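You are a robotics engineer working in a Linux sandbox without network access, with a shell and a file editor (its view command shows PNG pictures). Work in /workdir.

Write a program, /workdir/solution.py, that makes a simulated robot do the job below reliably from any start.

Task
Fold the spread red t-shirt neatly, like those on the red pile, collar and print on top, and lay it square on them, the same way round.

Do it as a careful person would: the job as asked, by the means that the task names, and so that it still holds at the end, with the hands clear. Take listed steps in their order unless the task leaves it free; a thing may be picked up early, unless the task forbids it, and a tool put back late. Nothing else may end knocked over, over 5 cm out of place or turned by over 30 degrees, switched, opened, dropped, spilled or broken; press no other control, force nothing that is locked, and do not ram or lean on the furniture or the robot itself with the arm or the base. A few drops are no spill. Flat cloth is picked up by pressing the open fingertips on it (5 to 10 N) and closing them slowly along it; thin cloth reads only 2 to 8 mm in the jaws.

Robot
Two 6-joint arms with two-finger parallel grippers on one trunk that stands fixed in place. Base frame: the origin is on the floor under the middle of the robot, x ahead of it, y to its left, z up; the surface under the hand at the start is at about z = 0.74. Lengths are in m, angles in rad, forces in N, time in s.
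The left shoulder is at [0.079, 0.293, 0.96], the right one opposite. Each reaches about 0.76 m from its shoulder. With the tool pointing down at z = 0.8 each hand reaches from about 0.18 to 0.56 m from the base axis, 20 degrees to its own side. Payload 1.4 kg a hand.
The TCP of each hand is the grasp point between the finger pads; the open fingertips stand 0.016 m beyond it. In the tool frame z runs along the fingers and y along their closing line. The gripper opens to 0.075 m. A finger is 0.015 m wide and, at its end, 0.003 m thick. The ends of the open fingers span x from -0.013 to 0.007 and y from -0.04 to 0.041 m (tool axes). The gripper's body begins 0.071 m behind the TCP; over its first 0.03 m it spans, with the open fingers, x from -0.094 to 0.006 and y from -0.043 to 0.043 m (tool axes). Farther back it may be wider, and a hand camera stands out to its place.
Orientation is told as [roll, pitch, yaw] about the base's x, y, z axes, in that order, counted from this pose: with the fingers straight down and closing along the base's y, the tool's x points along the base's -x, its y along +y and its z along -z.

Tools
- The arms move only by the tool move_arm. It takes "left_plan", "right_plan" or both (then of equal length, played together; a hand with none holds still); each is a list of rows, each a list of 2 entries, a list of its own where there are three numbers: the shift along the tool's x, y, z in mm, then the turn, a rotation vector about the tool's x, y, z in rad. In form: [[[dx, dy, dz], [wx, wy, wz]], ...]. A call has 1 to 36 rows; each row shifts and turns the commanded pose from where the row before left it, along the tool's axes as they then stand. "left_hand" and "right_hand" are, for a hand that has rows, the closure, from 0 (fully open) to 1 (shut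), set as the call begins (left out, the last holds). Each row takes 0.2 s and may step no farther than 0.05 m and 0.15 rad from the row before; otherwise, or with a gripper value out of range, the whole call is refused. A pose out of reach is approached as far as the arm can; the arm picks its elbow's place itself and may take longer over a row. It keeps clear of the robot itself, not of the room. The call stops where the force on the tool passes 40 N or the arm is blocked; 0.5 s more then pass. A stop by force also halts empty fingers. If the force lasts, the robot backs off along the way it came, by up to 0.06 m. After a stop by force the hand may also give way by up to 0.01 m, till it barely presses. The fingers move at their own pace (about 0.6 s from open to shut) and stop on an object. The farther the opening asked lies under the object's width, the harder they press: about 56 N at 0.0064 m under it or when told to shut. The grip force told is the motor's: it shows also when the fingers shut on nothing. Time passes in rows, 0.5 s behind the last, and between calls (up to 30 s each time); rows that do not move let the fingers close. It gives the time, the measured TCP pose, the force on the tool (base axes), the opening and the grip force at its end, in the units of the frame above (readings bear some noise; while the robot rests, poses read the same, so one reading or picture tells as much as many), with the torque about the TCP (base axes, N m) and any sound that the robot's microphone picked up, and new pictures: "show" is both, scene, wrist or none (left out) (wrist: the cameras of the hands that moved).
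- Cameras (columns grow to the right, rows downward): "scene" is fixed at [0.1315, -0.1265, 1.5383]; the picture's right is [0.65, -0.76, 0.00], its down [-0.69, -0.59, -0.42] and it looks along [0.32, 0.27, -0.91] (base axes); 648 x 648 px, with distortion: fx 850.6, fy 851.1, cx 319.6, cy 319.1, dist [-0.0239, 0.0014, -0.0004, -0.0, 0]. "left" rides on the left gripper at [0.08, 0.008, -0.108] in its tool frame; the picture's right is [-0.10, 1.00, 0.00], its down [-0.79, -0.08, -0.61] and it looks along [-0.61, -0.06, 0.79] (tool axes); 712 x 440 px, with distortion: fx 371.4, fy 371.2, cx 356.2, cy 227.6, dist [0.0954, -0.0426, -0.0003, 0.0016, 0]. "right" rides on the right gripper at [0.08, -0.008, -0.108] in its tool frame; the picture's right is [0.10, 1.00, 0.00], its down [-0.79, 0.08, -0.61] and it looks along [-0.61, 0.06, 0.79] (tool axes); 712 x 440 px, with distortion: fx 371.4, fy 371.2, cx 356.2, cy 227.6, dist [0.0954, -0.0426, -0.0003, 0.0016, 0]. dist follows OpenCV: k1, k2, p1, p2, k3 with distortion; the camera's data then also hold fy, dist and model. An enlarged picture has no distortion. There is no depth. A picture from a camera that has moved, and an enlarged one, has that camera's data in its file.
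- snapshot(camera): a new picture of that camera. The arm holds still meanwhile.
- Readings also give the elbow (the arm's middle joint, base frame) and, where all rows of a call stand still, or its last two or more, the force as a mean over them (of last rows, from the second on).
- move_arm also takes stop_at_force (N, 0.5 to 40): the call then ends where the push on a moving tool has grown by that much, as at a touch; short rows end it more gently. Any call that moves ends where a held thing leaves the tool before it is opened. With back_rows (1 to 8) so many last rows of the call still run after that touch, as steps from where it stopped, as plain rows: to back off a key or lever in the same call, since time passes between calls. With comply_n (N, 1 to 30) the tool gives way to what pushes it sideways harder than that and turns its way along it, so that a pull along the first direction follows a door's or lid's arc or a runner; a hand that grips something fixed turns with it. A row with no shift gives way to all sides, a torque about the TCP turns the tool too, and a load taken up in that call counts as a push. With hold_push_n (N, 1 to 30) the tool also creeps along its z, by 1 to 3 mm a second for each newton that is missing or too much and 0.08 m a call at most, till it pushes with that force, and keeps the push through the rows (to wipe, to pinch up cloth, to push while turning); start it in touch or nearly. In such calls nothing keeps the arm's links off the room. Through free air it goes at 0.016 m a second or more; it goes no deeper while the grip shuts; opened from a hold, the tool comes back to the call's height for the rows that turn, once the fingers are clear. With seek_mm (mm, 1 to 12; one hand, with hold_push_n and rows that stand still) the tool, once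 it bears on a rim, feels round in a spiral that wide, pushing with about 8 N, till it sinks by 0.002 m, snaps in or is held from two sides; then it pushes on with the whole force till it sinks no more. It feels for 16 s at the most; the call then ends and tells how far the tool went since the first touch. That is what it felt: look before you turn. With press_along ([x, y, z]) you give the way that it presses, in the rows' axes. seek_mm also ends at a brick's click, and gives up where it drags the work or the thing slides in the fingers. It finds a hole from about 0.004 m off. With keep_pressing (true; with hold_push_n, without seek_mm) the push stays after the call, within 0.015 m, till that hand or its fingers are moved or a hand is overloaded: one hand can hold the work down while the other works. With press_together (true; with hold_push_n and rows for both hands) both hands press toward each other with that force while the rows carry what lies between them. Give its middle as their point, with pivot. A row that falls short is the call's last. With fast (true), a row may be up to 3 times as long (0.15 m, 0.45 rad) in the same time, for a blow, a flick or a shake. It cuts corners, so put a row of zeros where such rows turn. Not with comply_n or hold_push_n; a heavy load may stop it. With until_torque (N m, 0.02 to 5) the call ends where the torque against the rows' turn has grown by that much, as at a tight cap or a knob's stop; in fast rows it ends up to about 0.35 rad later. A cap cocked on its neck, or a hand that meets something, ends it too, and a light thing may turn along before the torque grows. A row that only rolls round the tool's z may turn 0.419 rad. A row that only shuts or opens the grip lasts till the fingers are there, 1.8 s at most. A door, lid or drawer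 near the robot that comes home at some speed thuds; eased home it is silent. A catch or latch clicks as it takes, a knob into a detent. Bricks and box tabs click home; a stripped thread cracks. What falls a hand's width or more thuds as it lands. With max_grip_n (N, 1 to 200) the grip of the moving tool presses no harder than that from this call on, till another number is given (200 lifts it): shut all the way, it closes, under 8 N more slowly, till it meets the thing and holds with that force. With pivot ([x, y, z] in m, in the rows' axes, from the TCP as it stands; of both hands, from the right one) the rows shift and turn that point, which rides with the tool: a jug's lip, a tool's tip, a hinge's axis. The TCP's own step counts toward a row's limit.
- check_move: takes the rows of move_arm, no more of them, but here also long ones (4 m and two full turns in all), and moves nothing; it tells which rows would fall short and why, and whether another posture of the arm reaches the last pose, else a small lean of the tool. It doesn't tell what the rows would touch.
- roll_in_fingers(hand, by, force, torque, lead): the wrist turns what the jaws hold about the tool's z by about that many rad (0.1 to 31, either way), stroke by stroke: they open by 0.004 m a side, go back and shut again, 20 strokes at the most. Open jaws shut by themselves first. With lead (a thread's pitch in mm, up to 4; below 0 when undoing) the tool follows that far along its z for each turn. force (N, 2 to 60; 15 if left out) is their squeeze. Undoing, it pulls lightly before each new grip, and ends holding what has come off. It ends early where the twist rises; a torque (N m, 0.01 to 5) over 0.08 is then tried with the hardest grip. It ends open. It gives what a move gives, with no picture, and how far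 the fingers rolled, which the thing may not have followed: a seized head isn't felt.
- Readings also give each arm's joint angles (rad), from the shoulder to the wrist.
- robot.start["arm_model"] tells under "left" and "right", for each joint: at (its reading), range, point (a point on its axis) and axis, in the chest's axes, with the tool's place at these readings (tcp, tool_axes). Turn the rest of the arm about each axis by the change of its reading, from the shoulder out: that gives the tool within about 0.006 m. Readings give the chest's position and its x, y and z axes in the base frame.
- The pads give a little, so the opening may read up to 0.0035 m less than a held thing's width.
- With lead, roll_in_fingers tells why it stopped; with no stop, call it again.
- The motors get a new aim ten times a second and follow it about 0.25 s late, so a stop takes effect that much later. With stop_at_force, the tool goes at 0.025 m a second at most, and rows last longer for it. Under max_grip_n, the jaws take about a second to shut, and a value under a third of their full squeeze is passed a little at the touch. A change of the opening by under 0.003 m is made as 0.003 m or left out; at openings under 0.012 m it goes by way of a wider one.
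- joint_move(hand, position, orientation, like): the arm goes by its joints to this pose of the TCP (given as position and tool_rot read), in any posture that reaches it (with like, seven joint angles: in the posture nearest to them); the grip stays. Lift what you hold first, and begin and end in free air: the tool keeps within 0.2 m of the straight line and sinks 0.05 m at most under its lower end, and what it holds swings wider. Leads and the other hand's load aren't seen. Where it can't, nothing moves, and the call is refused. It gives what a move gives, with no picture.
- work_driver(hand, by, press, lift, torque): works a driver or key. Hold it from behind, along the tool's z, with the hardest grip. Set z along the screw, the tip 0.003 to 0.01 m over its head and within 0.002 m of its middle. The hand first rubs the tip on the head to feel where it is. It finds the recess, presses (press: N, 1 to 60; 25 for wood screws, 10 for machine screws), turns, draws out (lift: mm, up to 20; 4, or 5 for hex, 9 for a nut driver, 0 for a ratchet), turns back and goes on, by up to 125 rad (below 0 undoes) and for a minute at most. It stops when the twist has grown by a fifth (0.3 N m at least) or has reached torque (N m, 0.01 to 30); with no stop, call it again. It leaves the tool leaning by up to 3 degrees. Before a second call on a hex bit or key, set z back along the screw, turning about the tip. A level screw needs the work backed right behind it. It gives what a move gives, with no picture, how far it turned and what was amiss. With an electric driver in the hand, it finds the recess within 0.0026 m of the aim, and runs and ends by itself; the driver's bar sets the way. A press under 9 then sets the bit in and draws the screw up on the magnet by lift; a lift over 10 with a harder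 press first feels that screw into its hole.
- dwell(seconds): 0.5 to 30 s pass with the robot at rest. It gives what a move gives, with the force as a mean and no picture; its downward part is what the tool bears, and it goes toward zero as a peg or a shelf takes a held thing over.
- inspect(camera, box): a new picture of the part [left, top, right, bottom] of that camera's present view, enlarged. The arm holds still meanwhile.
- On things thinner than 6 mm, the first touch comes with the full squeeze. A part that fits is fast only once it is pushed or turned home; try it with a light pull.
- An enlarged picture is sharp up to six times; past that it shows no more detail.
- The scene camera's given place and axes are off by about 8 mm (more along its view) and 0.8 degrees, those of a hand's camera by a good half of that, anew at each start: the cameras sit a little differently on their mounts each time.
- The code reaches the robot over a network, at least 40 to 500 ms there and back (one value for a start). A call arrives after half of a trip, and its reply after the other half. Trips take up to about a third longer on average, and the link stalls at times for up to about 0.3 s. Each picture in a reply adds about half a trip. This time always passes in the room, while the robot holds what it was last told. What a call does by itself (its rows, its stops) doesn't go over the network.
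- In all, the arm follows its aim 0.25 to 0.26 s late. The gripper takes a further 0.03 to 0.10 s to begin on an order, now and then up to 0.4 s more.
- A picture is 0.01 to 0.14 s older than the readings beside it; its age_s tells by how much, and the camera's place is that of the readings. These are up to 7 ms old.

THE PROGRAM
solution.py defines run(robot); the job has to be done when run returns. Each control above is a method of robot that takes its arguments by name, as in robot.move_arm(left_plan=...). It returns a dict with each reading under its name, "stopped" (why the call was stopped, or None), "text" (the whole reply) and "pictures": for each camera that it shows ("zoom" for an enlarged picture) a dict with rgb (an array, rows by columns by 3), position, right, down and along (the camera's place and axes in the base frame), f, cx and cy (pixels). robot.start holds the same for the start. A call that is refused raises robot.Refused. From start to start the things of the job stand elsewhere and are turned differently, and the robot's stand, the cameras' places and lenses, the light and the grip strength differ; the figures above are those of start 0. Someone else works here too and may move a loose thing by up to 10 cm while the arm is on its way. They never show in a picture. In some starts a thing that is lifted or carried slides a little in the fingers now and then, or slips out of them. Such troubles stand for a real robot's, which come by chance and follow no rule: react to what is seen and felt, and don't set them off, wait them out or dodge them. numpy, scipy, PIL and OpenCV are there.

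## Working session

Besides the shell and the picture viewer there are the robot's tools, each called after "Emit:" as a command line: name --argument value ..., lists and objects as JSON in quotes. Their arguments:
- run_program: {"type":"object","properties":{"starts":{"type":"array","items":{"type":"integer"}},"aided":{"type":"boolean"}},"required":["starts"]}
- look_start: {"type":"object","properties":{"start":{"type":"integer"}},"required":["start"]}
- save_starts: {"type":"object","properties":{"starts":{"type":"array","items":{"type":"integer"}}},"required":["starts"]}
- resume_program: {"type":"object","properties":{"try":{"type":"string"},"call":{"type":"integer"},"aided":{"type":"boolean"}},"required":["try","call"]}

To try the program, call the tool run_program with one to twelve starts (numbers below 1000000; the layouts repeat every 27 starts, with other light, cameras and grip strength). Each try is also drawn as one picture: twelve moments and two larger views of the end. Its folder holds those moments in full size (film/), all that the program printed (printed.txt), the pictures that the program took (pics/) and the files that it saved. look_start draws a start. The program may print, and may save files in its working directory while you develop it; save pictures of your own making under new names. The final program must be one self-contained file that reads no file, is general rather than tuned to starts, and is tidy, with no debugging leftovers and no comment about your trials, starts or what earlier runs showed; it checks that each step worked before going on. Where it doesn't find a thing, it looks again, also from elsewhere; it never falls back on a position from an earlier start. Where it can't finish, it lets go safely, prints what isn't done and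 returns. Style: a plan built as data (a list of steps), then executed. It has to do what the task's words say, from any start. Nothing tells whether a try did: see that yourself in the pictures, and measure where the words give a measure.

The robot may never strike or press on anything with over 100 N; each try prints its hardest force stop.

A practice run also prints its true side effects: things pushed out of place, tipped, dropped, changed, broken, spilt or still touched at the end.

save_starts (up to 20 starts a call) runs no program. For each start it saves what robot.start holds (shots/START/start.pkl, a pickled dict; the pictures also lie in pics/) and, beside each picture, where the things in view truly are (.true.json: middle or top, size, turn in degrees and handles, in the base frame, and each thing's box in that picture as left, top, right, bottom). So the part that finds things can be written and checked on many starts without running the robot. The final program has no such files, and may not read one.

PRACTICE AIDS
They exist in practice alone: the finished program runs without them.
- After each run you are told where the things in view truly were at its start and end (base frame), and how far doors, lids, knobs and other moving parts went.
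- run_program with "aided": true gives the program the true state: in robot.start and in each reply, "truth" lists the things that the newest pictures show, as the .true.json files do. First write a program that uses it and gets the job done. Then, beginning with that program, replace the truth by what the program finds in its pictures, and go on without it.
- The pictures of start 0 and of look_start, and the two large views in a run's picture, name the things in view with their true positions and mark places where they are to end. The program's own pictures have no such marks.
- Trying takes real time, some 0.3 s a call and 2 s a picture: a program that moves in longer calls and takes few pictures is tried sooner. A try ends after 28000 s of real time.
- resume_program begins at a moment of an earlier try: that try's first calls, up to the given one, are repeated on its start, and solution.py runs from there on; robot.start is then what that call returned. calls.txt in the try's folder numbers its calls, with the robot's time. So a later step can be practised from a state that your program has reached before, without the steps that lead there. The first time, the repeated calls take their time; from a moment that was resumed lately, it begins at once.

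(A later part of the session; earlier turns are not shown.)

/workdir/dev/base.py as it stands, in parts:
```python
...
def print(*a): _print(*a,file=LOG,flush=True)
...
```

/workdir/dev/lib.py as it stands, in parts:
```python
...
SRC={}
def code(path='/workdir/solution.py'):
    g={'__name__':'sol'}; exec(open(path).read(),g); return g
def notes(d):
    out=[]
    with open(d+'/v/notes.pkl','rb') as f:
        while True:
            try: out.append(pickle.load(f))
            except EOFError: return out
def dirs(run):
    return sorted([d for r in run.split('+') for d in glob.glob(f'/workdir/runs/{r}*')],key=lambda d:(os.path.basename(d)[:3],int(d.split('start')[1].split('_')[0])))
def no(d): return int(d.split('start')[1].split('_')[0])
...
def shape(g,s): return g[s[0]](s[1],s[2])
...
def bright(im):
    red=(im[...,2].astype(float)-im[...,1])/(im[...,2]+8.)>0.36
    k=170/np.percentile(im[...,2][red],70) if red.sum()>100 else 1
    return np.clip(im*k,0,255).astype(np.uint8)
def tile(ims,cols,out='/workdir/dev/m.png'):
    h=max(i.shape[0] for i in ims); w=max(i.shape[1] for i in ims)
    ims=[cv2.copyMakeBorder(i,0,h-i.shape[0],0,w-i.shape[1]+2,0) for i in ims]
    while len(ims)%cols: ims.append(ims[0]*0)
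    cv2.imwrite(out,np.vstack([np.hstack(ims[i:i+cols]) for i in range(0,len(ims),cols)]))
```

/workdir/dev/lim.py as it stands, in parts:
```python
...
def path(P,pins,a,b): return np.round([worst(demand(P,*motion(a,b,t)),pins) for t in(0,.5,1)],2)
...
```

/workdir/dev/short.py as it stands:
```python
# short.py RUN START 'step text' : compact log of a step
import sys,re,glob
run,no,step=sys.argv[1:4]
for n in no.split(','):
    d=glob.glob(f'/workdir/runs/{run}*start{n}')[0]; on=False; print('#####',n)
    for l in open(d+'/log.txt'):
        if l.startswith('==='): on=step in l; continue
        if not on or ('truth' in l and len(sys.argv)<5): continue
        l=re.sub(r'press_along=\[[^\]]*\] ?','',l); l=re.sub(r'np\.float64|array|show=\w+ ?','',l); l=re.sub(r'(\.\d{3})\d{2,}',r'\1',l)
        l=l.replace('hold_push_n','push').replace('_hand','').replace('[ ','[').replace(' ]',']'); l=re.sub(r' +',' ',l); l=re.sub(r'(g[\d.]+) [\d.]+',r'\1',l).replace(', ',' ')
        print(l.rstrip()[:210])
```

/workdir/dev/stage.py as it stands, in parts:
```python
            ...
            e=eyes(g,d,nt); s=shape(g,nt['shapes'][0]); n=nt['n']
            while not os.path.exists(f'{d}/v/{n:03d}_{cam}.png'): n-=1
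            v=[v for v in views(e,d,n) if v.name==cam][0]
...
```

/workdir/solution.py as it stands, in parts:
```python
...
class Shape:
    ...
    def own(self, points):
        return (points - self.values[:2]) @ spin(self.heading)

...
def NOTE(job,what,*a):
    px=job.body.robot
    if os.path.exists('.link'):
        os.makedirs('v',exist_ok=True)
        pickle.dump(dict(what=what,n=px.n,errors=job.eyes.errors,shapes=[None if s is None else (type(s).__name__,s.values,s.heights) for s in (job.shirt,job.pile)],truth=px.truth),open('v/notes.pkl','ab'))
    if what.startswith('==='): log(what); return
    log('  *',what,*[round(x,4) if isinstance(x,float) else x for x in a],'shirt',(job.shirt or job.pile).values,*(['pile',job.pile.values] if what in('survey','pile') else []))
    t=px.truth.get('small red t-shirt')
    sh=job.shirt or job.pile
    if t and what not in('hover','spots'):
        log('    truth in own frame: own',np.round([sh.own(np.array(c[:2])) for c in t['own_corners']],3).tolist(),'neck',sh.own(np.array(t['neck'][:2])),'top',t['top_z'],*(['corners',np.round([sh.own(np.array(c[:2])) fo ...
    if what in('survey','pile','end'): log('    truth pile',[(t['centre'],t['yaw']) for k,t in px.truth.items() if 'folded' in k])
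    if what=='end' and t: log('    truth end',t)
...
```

```bash
cd /workdir/dev; cat > est.py <<'EOF'
from lib import *
np.set_printoptions(precision=0,suppress=True,linewidth=220)
run,step=sys.argv[1:3]
for d in dirs(run):
    g=code(d+'/solution.py'); cur=''; out=f'{no(d)}'; prev=None
    for nt in notes(d):
        if nt['what'].startswith('==='): cur=nt['what']; continue
        t=nt['truth'].get('small red t-shirt')
        if not t or not nt['shapes'][0] or nt['what'] in('hover','spots'): continue
        s=shape(g,nt['shapes'][0]); c=np.array([s.own(np.array(p[:2])) for p in t['own_corners']]); nk=s.own(np.array(t['neck'][:2]))
        k=int(sys.argv[3]); ref=np.array([[0,-.182],[0,.182]])[k]
        txt=f" |{nt['what'][:4]} {(c[k]-ref)*1000} n{(nk-[.484,0])*1000}".replace('.','').replace('[ ','[')
        if step in cur:
            if prev: out+=prev; prev=None
            out+=txt
        elif len(out)<6: prev=txt
    print(' '.join(out.split()))
EOF
python3 est.py 022 'fold the right' 1
```

```text
999 |look [4548 -6929] n[-0522 -4382] |pinc [2247 -372 ] n[-3769 -8042] |line [4115 -197 ] n[-2824 -6126] |line [3785 -1952] n[-2427 -1388] |look [ 5383 -33597] n[0294 -2844]
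1000 |look [6276 -4796] n[ 0647 -10801] |pinc [6923 -4537] n[2076 -4726] |line [8853 -3614] n[4475 -3484] |line [6095 -3038] n[5211 2891] |look [5931 -4337] n[352 26236]
1001 |look [-1884 -1411] n[-6503 -6557] |pinc [-2538 -0912] n[-6297 -7047] |line [0002 -2707] n[-393 -6026] |line [-3359 -6872] n[-4441 0833] |look [-1322 0068] n[-8089 -3649]
1002 |look [16017 -583 ] n[12097 -10625] |pinc [15619 -5 ] n[11009 -9575] |line [15837 -0343] n[ 4083 -1463 ] |line [14005 -0323] n[5284 -983 ] |look [15752 -3859] n[8799 15322]
1003 |look [5085 019 ] n[0953 -7956] |pinc [0755 1273] n[-2576 -6087] |line [-0177 3496] n[-6569 -8591] |line [-1277 0982] n[-588 -56 ] |look [4379 2006] n[-1895 -6289]
1004 |look [8156 -1369] n[409 1883] |pinc [6554 1129] n[529 3166] |line [8097 6228] n[1885 1808] |line [8034 6748] n[3886 6875] |look [6742 2853] n[3118 18671]
1007 |look [-0968 -2818] n[-2679 -4855] |pinc [0335 -2022] n[-4504 -3888] |line [-056 1126] n[-9254 -6414] |line [-2203 -18 ] n[-5394 0972] |look [-088 -193] n[-9413 28862]
1012 |look [7191 -0549] n[4775 0872] |pinc [2913 4819] n[-4684 -6119] |line [6682 3221] n[1945 2857] |line [5772 1386] n[5602 10082] |look [632 2131] n[4663 10562]
1016 |look [5809 -1008] n[-3261 -8875] |pinc [4878 -0909] n[-1985 -986 ] |line [754 -1229] n[0144 -8991] |line [5444 -2731] n[2278 -0631] |look [4996 -0498] n[-5652 10803]
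1020 |look [6609 0539] n[3285 -0875] |pinc [7656 2024] n[3419 -0252] |line [6316 1257] n[-0455 -0671] |line [2499 1382] n[-1573 5456] |look [7587 3601] n[-2878 -5878]
1021 |look [1805 1595] n[-2019 789 ] |pinc [1074 8573] n[-1534 10845] |line [4533 17928] n[-5613 6405] |line [4485 17436] n[-2396 13791] |look [4743 14354] n[-2235 33148]
1023 |look [-7601 -4627] n[-8716 -0412] |pinc [-5394 -3451] n[-11498 -9716] |line [-9666 0099] n[-1709 -242] |line [-8141 -6026] n[-17362 -6899] |look [ 5688 -2339 ] n[-10535 -1767 ]
```

```bash
cd /workdir/dev; BARE=1 python3 stage.py 022 'fold the right' line first 6 0.0018 -0.05,0.55,-0.2,0.2 && cp m.png m1.png;  BARE=1 python3 stage.py 022 'fold the right' line first 6 0.0018 0.15,0.55,-0.2,0.2 right && cp m.png m2.png;  BARE=1 python3 stage.py 022 'fold the right' line first 6 0.0018 -0.08,0.3,-0.2,0.2 left &&  python3 -c "
import cv2,numpy as np
a=[cv2.imread(f) for f in ('m1.png','m2.png','m.png')]; w=max(i.shape[1] for i in a)
cv2.imwrite('m.png',np.vstack([cv2.copyMakeBorder(i,0,0,0,w-i.shape[1],0) for i in a]))"
```

```text
(no output)
```

View /workdir/dev/m.png

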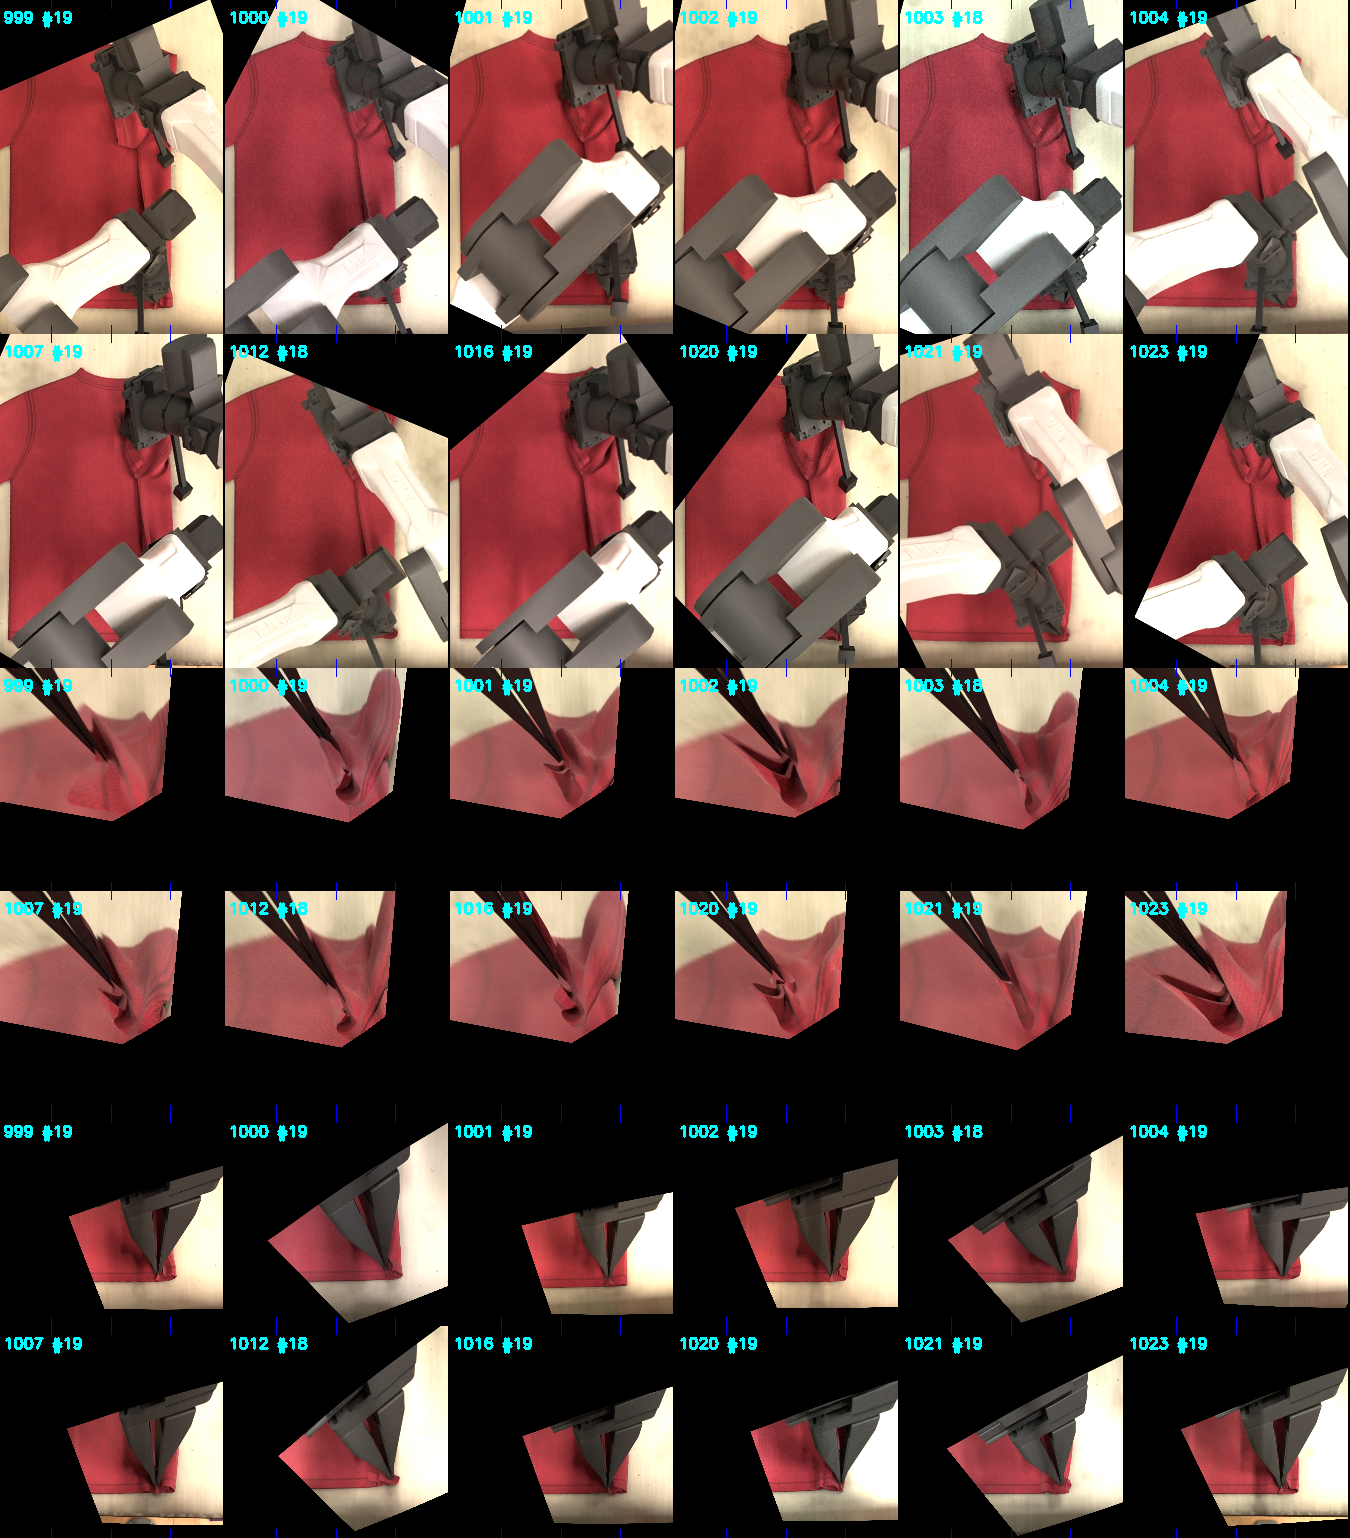

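```bash
cd /workdir/dev; cat > cat.py <<'EOF'
import cv2,numpy as np,sys
a=[cv2.imread(f) for f in sys.argv[1:]]; w=max(i.shape[1] for i in a)
cv2.imwrite('m.png',np.vstack([cv2.copyMakeBorder(i,0,4,0,w-i.shape[1],0) for i in a]))
EOF
B=-0.16,0.17,-0.16,0.16; python3 stage.py 022 'fold the hem' look last 6 0.0013 $B && cp m.png m1.png; python3 stage.py 022 'lay the shirt' look first 6 0.0013 $B && cp m.png m2.png; python3 cat.py m1.png m2.png; grep -c spots ../runs/022*/log.txt | tr '\n' ' '; python3 short.py 022 1001 'turn the folded' | cut -c1-170
```

```text
../runs/022_start1000/log.txt:6 ../runs/022_start1001/log.txt:4 ../runs/022_start1002/log.txt:5 ../runs/022_start1003/log.txt:4 ../runs/022_start1004/log.txt:5 ../runs/022_start1007/log.txt:6 ../runs/022_start1012/log.txt:5 ../runs/022_start1016/log.txt:5 ../runs/022_start1020/log.txt:6 ../runs/022_start1021/log.txt:5 ../runs/022_start1023/log.txt:4 ../runs/022_start999/log.txt:4 ##### 1001
#54 [140.2] n=17 left=0.92 right=0.92 l [0.558 0.012 0.779] a[-1.61 0.25 0.33] F[-10 5 0] g0.0063 | r [0.382 -0.093 0.779] a[-0.04 0.16 0.15] F[0 -1 1] g0.0055
#55 [142.9] n=10 push=3 l [0.56 0.008 0.75] a[-1.61 0.25 0.33] F[-2 2 1] g0.0063 | r [0.379 -0.094 0.749] a[-0.04 0.16 0.15] F[1 0 2] g0.0055
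#56 [144.4] n=4 push=3 l [0.56 0.007 0.743] a[-1.61 0.25 0.33] F[-4 2 2] g0.0063 | r [0.379 -0.094 0.744] a[-0.04 0.16 0.16] F[1 -1 5] g0.0055
#57 [145.9] n=4 push=3 l [0.562 0.006 0.742] a[-1.61 0.26 0.33] F[-3 2 3] g0.0063 | r [0.38 -0.094 0.744] a[-0.04 0.16 0.16] F[-1 -1 6] g0.0055
 * spots {'left': ([0.075 0.075]) 'right': ([-0.09  -0.045])} {'left': ([0.078 0.068]) 'right': ([-0.093 -0.047])} shirt [0.477 -0.055 -0.092 0.229 0.209 0.031]
#58 [150.8] n=19 push=2 l [0.374 0.112 0.736] a[0.02 -0.09 0.07] F[5 -1 7] g0.0063 | r [0.452 -0.064 0.743] a[1.59 0.01 0.05] F[0 -2 2] g0.0055
#59 [152.1] n=2 push=2 l [0.348 0.12 0.737] a[0.01 -0.06 0.03] F[-1 1 6] g0.0063 | r [0.458 -0.053 0.742] a[1.61 0.02 0.06] F[-4 -3 2] g0.0055
#60 [153.4] n=3 l [0.35 0.118 0.805] a[0.02 -0.06 0.04] F[0 1 -2] g0.0063 | r [0.455 -0.055 0.812] a[1.61 0.01 0.06] F[-2 -1 -2] g0.0055
#61 [156.2] n=10 l [0.33 0.439 0.942] a[-1.1 -0.01 -0. ] F[-2 -1 -2] g0.0063 | r [0.331 -0.44 0.943] a[1.11 -0. 0. ] F[0 0 -1] g0.0055
 * look 0.8546 shirt [0.425 0.032 1.46 0.228 0.205 0.058]
#62 [160.5] n=15 left=0.92 right=0.92 l [0.51 0.115 0.778] a[-1.62 -0.01 0.11] F[-5 2 1] g0.0063 | r [0.348 -0.004 0.778] a[-0.05 0.08 0.14] F[0 0 1] g0.0055
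#63 [163.2] n=10 push=3 l [0.51 0.113 0.75] a[-1.62 -0.01 0.12] F[0 -1 1] g0.0063 | r [0.347 -0.004 0.748] a[-0.05 0.08 0.14] F[0 -1 0] g0.0055
#64 [164.7] n=4 push=3 l [0.51 0.113 0.739] a[-1.62 -0. 0.12] F[-4 2 2] g0.0063 | r [0.347 -0.004 0.743] a[-0.05 0.08 0.14] F[-1 0 4] g0.0055
#65 [166.2] n=4 push=3 l [0.51 0.112 0.735] a[-1.62 -0. 0.12] F[0 0 3] g0.0063 | r [0.347 -0.003 0.743] a[-0.05 0.08 0.14] F[-2 -2 6] g0.0055
 * spots {'left': ([0.09  -0.075]) 'right': ([-0.045 0.075])} {'left': ([0.088 -0.076]) 'right': ([-0.044 0.074])} shirt [0.425 0.032 1.46 0.228 0.205 0.058]
#66 [171.0] n=18 push=2 l [0.271 0.213 0.737] a[0.06 -0.12 -0.17] F[-2 0 8] g0.0063 | r [0.394 0.056 0.742] a[1.63 0.01 0.13] F[-6 -8 4] g0.0055
#67 [172.2] n=2 push=2 l [0.26 0.215 0.737] a[0.06 -0.11 -0.21] F[3 0 6] g0.0063 | r [0.394 0.065 0.742] a[1.63 0.01 0.15] F[-5 -7 2] g0.0055
#68 [173.3] n=2 l [0.258 0.215 0.812] a[0.06 -0.11 -0.21] F[1 0 -1] g0.0063 | r [0.394 0.064 0.811] a[1.63 -0.03 0.18] F[-3 -3 -2] g0.0055
#69 [176.5] n=12 l [0.33 0.441 0.948] a[-1.09 0.01 -0. ] F[-3 -1 -1] g0.0063 | r [0.327 -0.441 0.943] a[1.1 0. 0.] F[-1 1 0] g0.0055
 * look 0.842 shirt [0.362 0.135 3.046 0.224 0.197 0.066]
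```

View /workdir/dev/m.png

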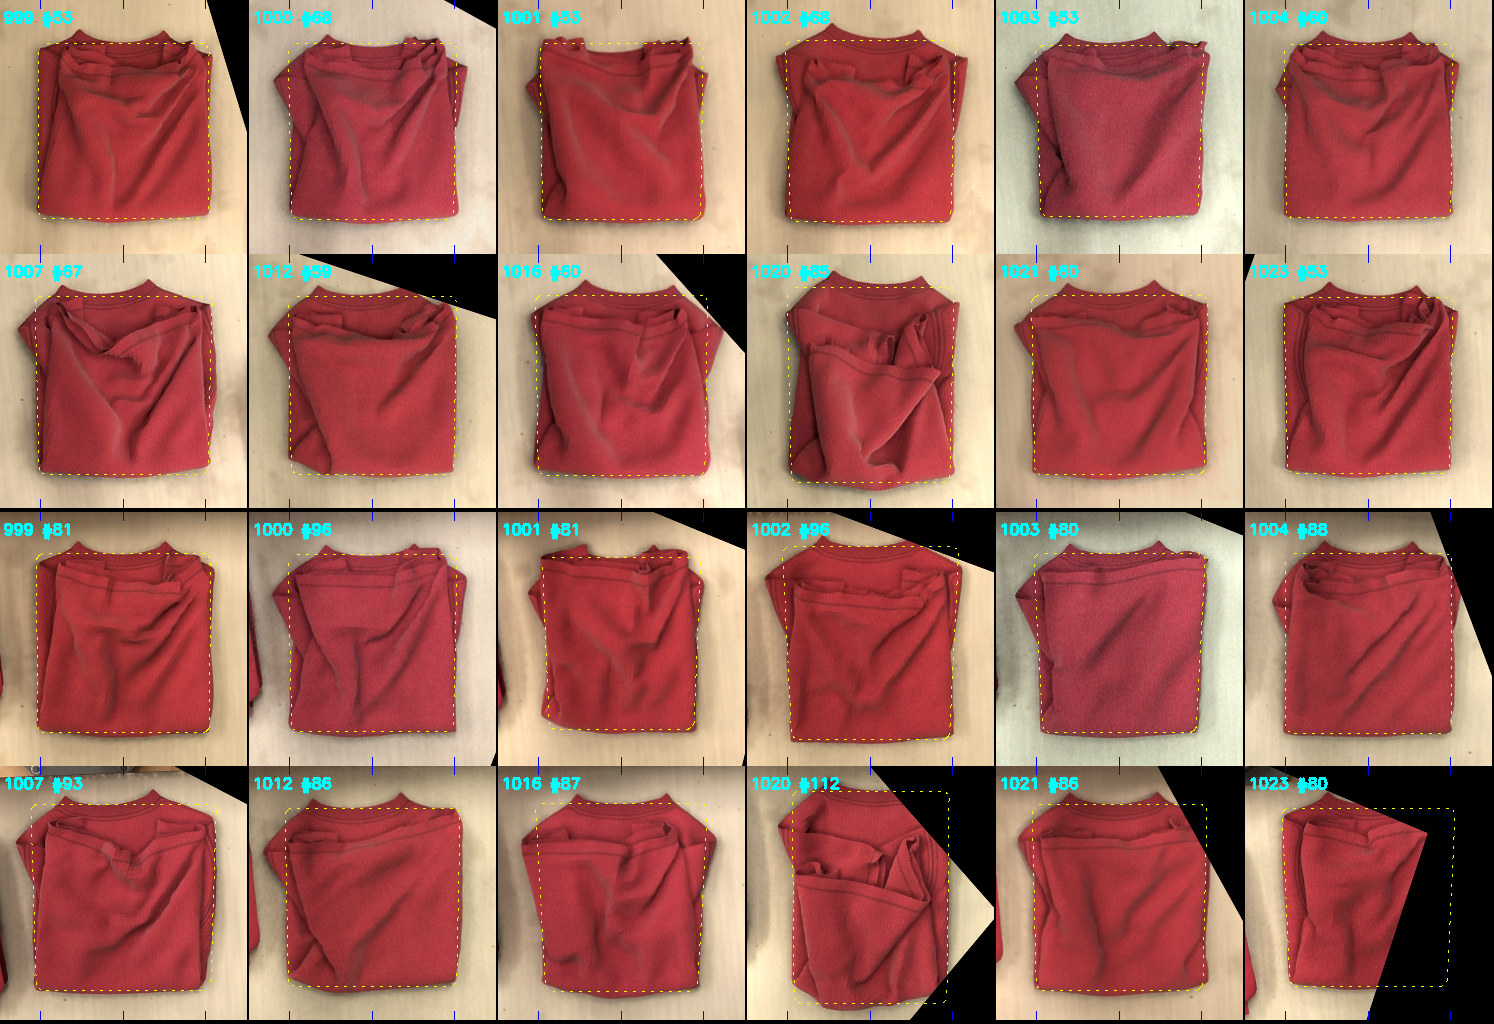

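```bash
cd /workdir/dev; cat > seq.py <<'EOF'
# seq.py RUN starts step notes cam scale
from lib import *
run,starts,step,whats,cams,sc=sys.argv[1:7]; ims=[]; whats=whats.split(','); cams=cams.split(',')
for d in dirs(run):
    if str(no(d)) not in starts.split(','): continue
    cur=''; got={}
    for nt in notes(d):
        if nt['what'].startswith('==='): cur=nt['what']
        elif step in cur: got[nt['what']]=nt['n']
    for w in whats:
        for cam in cams:
            n=got.get(w,0)
            while n>0 and not os.path.exists(f'{d}/v/{n:03d}_{cam}.png'): n-=1
            im=cv2.imread(f'{d}/v/{n:03d}_{cam}.png') if n else np.zeros((100,100,3),np.uint8)
            im=cv2.resize(bright(im),None,fx=float(sc),fy=float(sc),interpolation=cv2.INTER_AREA); cv2.putText(im,f'{no(d)} {w} #{n}',(3,16),0,.5,(255,255,0),2); ims.append(im)
tile(ims,len(whats)*len(cams))
EOF
python3 seq.py 022 1001,1007,1016,1004,1000 'lay the' pinched,hanging,beyond,draped,laid scene 0.46; for n in 1001 1007 1000; do python3 short.py 022 $n 'lay the shirt' t | sed -n '5,22p' | grep -v 'push=6 l \|line' | cut -c1-200; done
```

```text
#82 [218.4] n=15 left=0.4 right=0.4 l [0.474 0.2 0.775] a[-1.66 -0.04 0.45] F[0 0 2] g0.0454 | r [0.46 0.053 0.775] a[1.48 0.04 0.45] F[-2 -2 2] g0.0456
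 * hover {'right': ((1.0) ([-0.001 0.014])) 'left': (0.0 ([0. 0.]))} shirt [0.363 0.135 3.051 0.224 0.197 0.083]
#83 [219.7] n=1 l [0.47 0.2 0.762] a[-1.66 -0.05 0.45] F[0 0 1] g0.0454 | r [0.453 0.038 0.757] a[1.49 0.06 0.44] F[6 5 -1] g0.0456
#84 [220.6] n=1 l [0.471 0.201 0.762] a[-1.66 -0.05 0.45] F[-4 0 1] g0.0454 | r [0.457 0.038 0.762] a[1.48 0.04 0.45] F[6 5 -2] g0.0456
#88 [228.9] n=4 push=6 left=1.0 right=1.0 l [0.475 0.196 0.739] a[-1.66 -0.03 0.46] F[-3 0 7] g0.0019 | r [0.464 0.047 0.742] a[1.48 0.01 0.5] F[-3 -2 8] g0.0036
 * pinched 0.6162 {'left': ([-0.1  -0.069]) 'right': ([-0.101 0.08])} shirt [0.37 0.135 3.064 0.224 0.197 0.083]
 truth in own frame: own [[0.104 -0.076] [0.128 0.06] [0.043 -0.015] [0.03 0.031]] neck [0.111 0.004] top 0.781 corners [[-0.095 0.107] [-0.114 -0.084] [0.084 -0.123] [0.116 0.105]]
#89 [232.3] n=11 l [0.491 0.195 0.982] a[-1.64 0.54 0.45] F[0 -1 -1] g0.0019 | r [0.479 0.042 0.969] a[1.49 -0.54 0.45] F[-2 -2 -3] g0.0034
 * hanging shirt [0.37 0.135 3.064 0.224 0.197 0.083]
 truth in own frame: own [[-0.13 -0.13] [-0.074 0.089] [-0.138 0.01] [-0.117 -0.021]] neck [-0.134 0.027] top 0.992 corners [[-0.099 0.121] [-0.177 -0.104] [-0.089 -0.125] [-0.043 0.107]]
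#90 [236.2] n=13 l [0.476 -0.061 0.944] a[-1.57 0.54 0.44] F[6 -4 1] g0.0019 | r [0.477 -0.211 0.944] a[1.58 -0.55 0.45] F[-3 0 1] g0.0034
 * beyond shirt [0.37 0.135 3.064 0.224 0.197 0.083]
 truth in own frame: own [[-0.117 0.144] [-0.058 0.313] [-0.138 0.275] [-0.128 0.234]] neck [-0.143 0.29] top 0.969 corners [[-0.135 0.367] [-0.192 0.15] [-0.113 0.129] [-0.037 0.359]]
#91 [241.0] n=18 l [0.249 -0.066 0.8 ] a[-1.55 0.18 0.47] F[-1 1 1] g0.0019 | r [0.255 -0.212 0.799] a[1.58 -0.2 0.45] F[-1 1 0] g0.0034
#92 [242.4] n=1 l [0.246 -0.066 0.802] a[-1.56 0.16 0.45] F[0 1 0] g0.0019 | r [0.251 -0.213 0.803] a[1.58 -0.18 0.46] F[-3 1 -1] g0.0034
#94 [255.3] n=15 left=0.4 right=0.4 l [0.467 0.224 0.774] a[-1.61 -0.04 0.45] F[1 1 1] g0.0451 | r [0.459 0.04 0.777] a[1.53 0.04 0.46] F[-1 0 2] g0.0451
 * hover {'right': (0.0 ([0. -0.])) 'left': (0.0 ([-0. -0.]))} shirt [0.351 0.136 3.105 0.241 0.234 0.061]
#95 [256.6] n=1 l [0.466 0.224 0.762] a[-1.61 -0.05 0.45] F[2 0 1] g0.0451 | r [0.458 0.039 0.763] a[1.53 0.04 0.45] F[0 0 2] g0.0451
#98 [262.9] n=4 push=6 left=1.0 right=1.0 l [0.463 0.222 0.742] a[-1.61 -0.05 0.47] F[1 1 10] g0.0043 | r [0.461 0.045 0.746] a[1.53 0.04 0.47] F[-3 -3 6] g0.005
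 * pinched 0.7122 {'left': ([-0.103 -0.087]) 'right': ([-0.105 0.09])} shirt [0.358 0.137 3.119 0.241 0.234 0.061]
 truth in own frame: own [[0.088 -0.062] [0.093 0.079] [0.043 0.011] [0.025 -0.026]] neck [0.117 0.023] top 0.777 corners [[0.077 0.139] [-0.109 0.118] [-0.103 -0.1] [0.101 -0.113]]
#99 [266.7] n=12 l [0.48 0.222 0.999] a[-1.59 0.54 0.45] F[-1 1 -3] g0.0038 | r [0.478 0.043 0.989] a[1.55 -0.53 0.45] F[-1 0 -2] g0.0048
 * hanging shirt [0.358 0.137 3.119 0.241 0.234 0.061]
 truth in own frame: own [[-0.113 -0.103] [-0.106 0.084] [-0.12 0.009] [-0.102 -0.034]] neck [-0.133 0.004] top 1.015 corners [[-0.139 0.112] [-0.146 -0.133] [-0.086 -0.139] [-0.076 0.101]]
#100 [270.6] n=13 l [0.524 -0.045 0.971] a[-1.56 0.55 0.45] F[3 -3 2] g0.0038 | r [0.525 -0.222 0.967] a[1.58 -0.54 0.45] F[-3 1 0] g0.0048
 * beyond shirt [0.358 0.137 3.119 0.241 0.234 0.061]
 truth in own frame: own [[-0.16 0.165] [-0.161 0.352] [-0.168 0.28] [-0.165 0.236]] neck [-0.21 0.285] top 0.986 corners [[-0.13 0.367] [-0.207 0.38] [-0.202 0.153] [-0.12 0.141]]
#101 [276.0] n=20 l [0.287 -0.052 0.8 ] a[-1.55 0.2 0.47] F[0 2 1] g0.0036 | r [0.292 -0.225 0.799] a[1.59 -0.2 0.45] F[-1 1 1] g0.0048
#102 [277.5] n=1 l [0.281 -0.051 0.801] a[-1.56 0.17 0.46] F[1 -2 -1] g0.0036 | r [0.286 -0.224 0.802] a[1.58 -0.18 0.45] F[3 1 1] g0.0048
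#103 [278.5] n=1 l [0.277 -0.05 0.802] a[-1.56 0.16 0.46] F[2 -1 -1] g0.0036 | r [0.279 -0.225 0.801] a[1.58 -0.16 0.45] F[1 0 0] g0.0048
 * draped shirt [0.376 -0.134 0.012 0.241 0.234 0.061]
#97 [242.6] n=15 left=0.4 right=0.4 l [0.468 0.21 0.773] a[-1.64 -0.04 0.45] F[0 0 2] g0.0454 | r [0.454 0.039 0.775] a[1.49 0.04 0.45] F[4 2 0] g0.045
 * hover {'right': (0.0 ([0. 0.])) 'left': (0.0 ([-0. -0.]))} shirt [0.356 0.133 3.067 0.23 0.215 0.044]
#98 [243.5] n=1 l [0.469 0.21 0.763] a[-1.64 -0.04 0.45] F[1 1 2] g0.0454 | r [0.454 0.038 0.763] a[1.5 0.05 0.45] F[0 -2 1] g0.045
#101 [249.5] n=4 push=6 left=1.0 right=1.0 l [0.466 0.205 0.743] a[-1.64 -0.05 0.47] F[-3 1 8] g0.0047 | r [0.456 0.048 0.747] a[1.5 0.04 0.48] F[-2 -1 7] g0.005
 * pinched 0.7459 {'left': ([-0.091 -0.079]) 'right': ([-0.097 0.079])} shirt [0.368 0.136 3.037 0.23 0.215 0.044]
 truth in own frame: own [[0.105 -0.056] [0.099 0.058] [0.033 0.014] [0.027 0.029]] neck [0.106 0.012] top 0.787 corners [[-0.11 0.109] [-0.103 -0.1] [0.084 -0.112] [0.077 0.122]]
#102 [252.9] n=12 l [0.487 0.203 0.986] a[-1.66 0.14 0.46] F[-4 0 -4] g0.0047 | r [0.472 0.043 0.98] a[1.45 -0.18 0.65] F[0 -1 -1] g0.005
 * hanging shirt [0.368 0.136 3.037 0.23 0.215 0.044]
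 truth in own frame: own [[-0.1 -0.088] [-0.108 0.061] [-0.117 0.002] [-0.133 0.015]] neck [-0.126 -0.008] top 1.003 corners [[-0.13 0.101] [-0.131 -0.098] [-0.059 -0.106] [-0.054 0.074]]
#103 [256.2] n=12 l [0.465 -0.046 0.954] a[-1.56 0.15 0.58] F[-1 2 1] g0.0047 | r [0.465 -0.202 0.954] a[1.56 -0.01 0.46] F[4 1 1] g0.005
 * beyond shirt [0.368 0.136 3.037 0.23 0.215 0.044]
 truth in own frame: own [[-0.11 0.161] [-0.112 0.33] [-0.127 0.266] [-0.141 0.268]] neck [-0.151 0.252] top 0.977 corners [[-0.146 0.368] [-0.142 0.135] [-0.074 0.15] [-0.089 0.357]]
#104 [261.0] n=18 l [0.233 -0.051 0.803] a[-1.57 0.03 0.47] F[4 -4 0] g0.0047 | r [0.237 -0.2 0.8 ] a[1.57 -0.04 0.46] F[2 0 2] g0.005
#105 [262.1] n=1 l [0.23 -0.05 0.804] a[-1.57 0.02 0.47] F[4 -3 0] g0.0047 | r [0.234 -0.201 0.802] a[1.57 -0.04 0.46] F[3 0 2] g0.005
#106 [262.9] n=1 l [0.226 -0.048 0.803] a[-1.57 0.01 0.46] F[1 -1 0] g0.0047 | r [0.231 -0.201 0.802] a[1.57 -0.03 0.46] F[3 -1 2] g0.005
 * draped shirt [0.32 -0.124 0.001 0.23 0.215 0.044]
```

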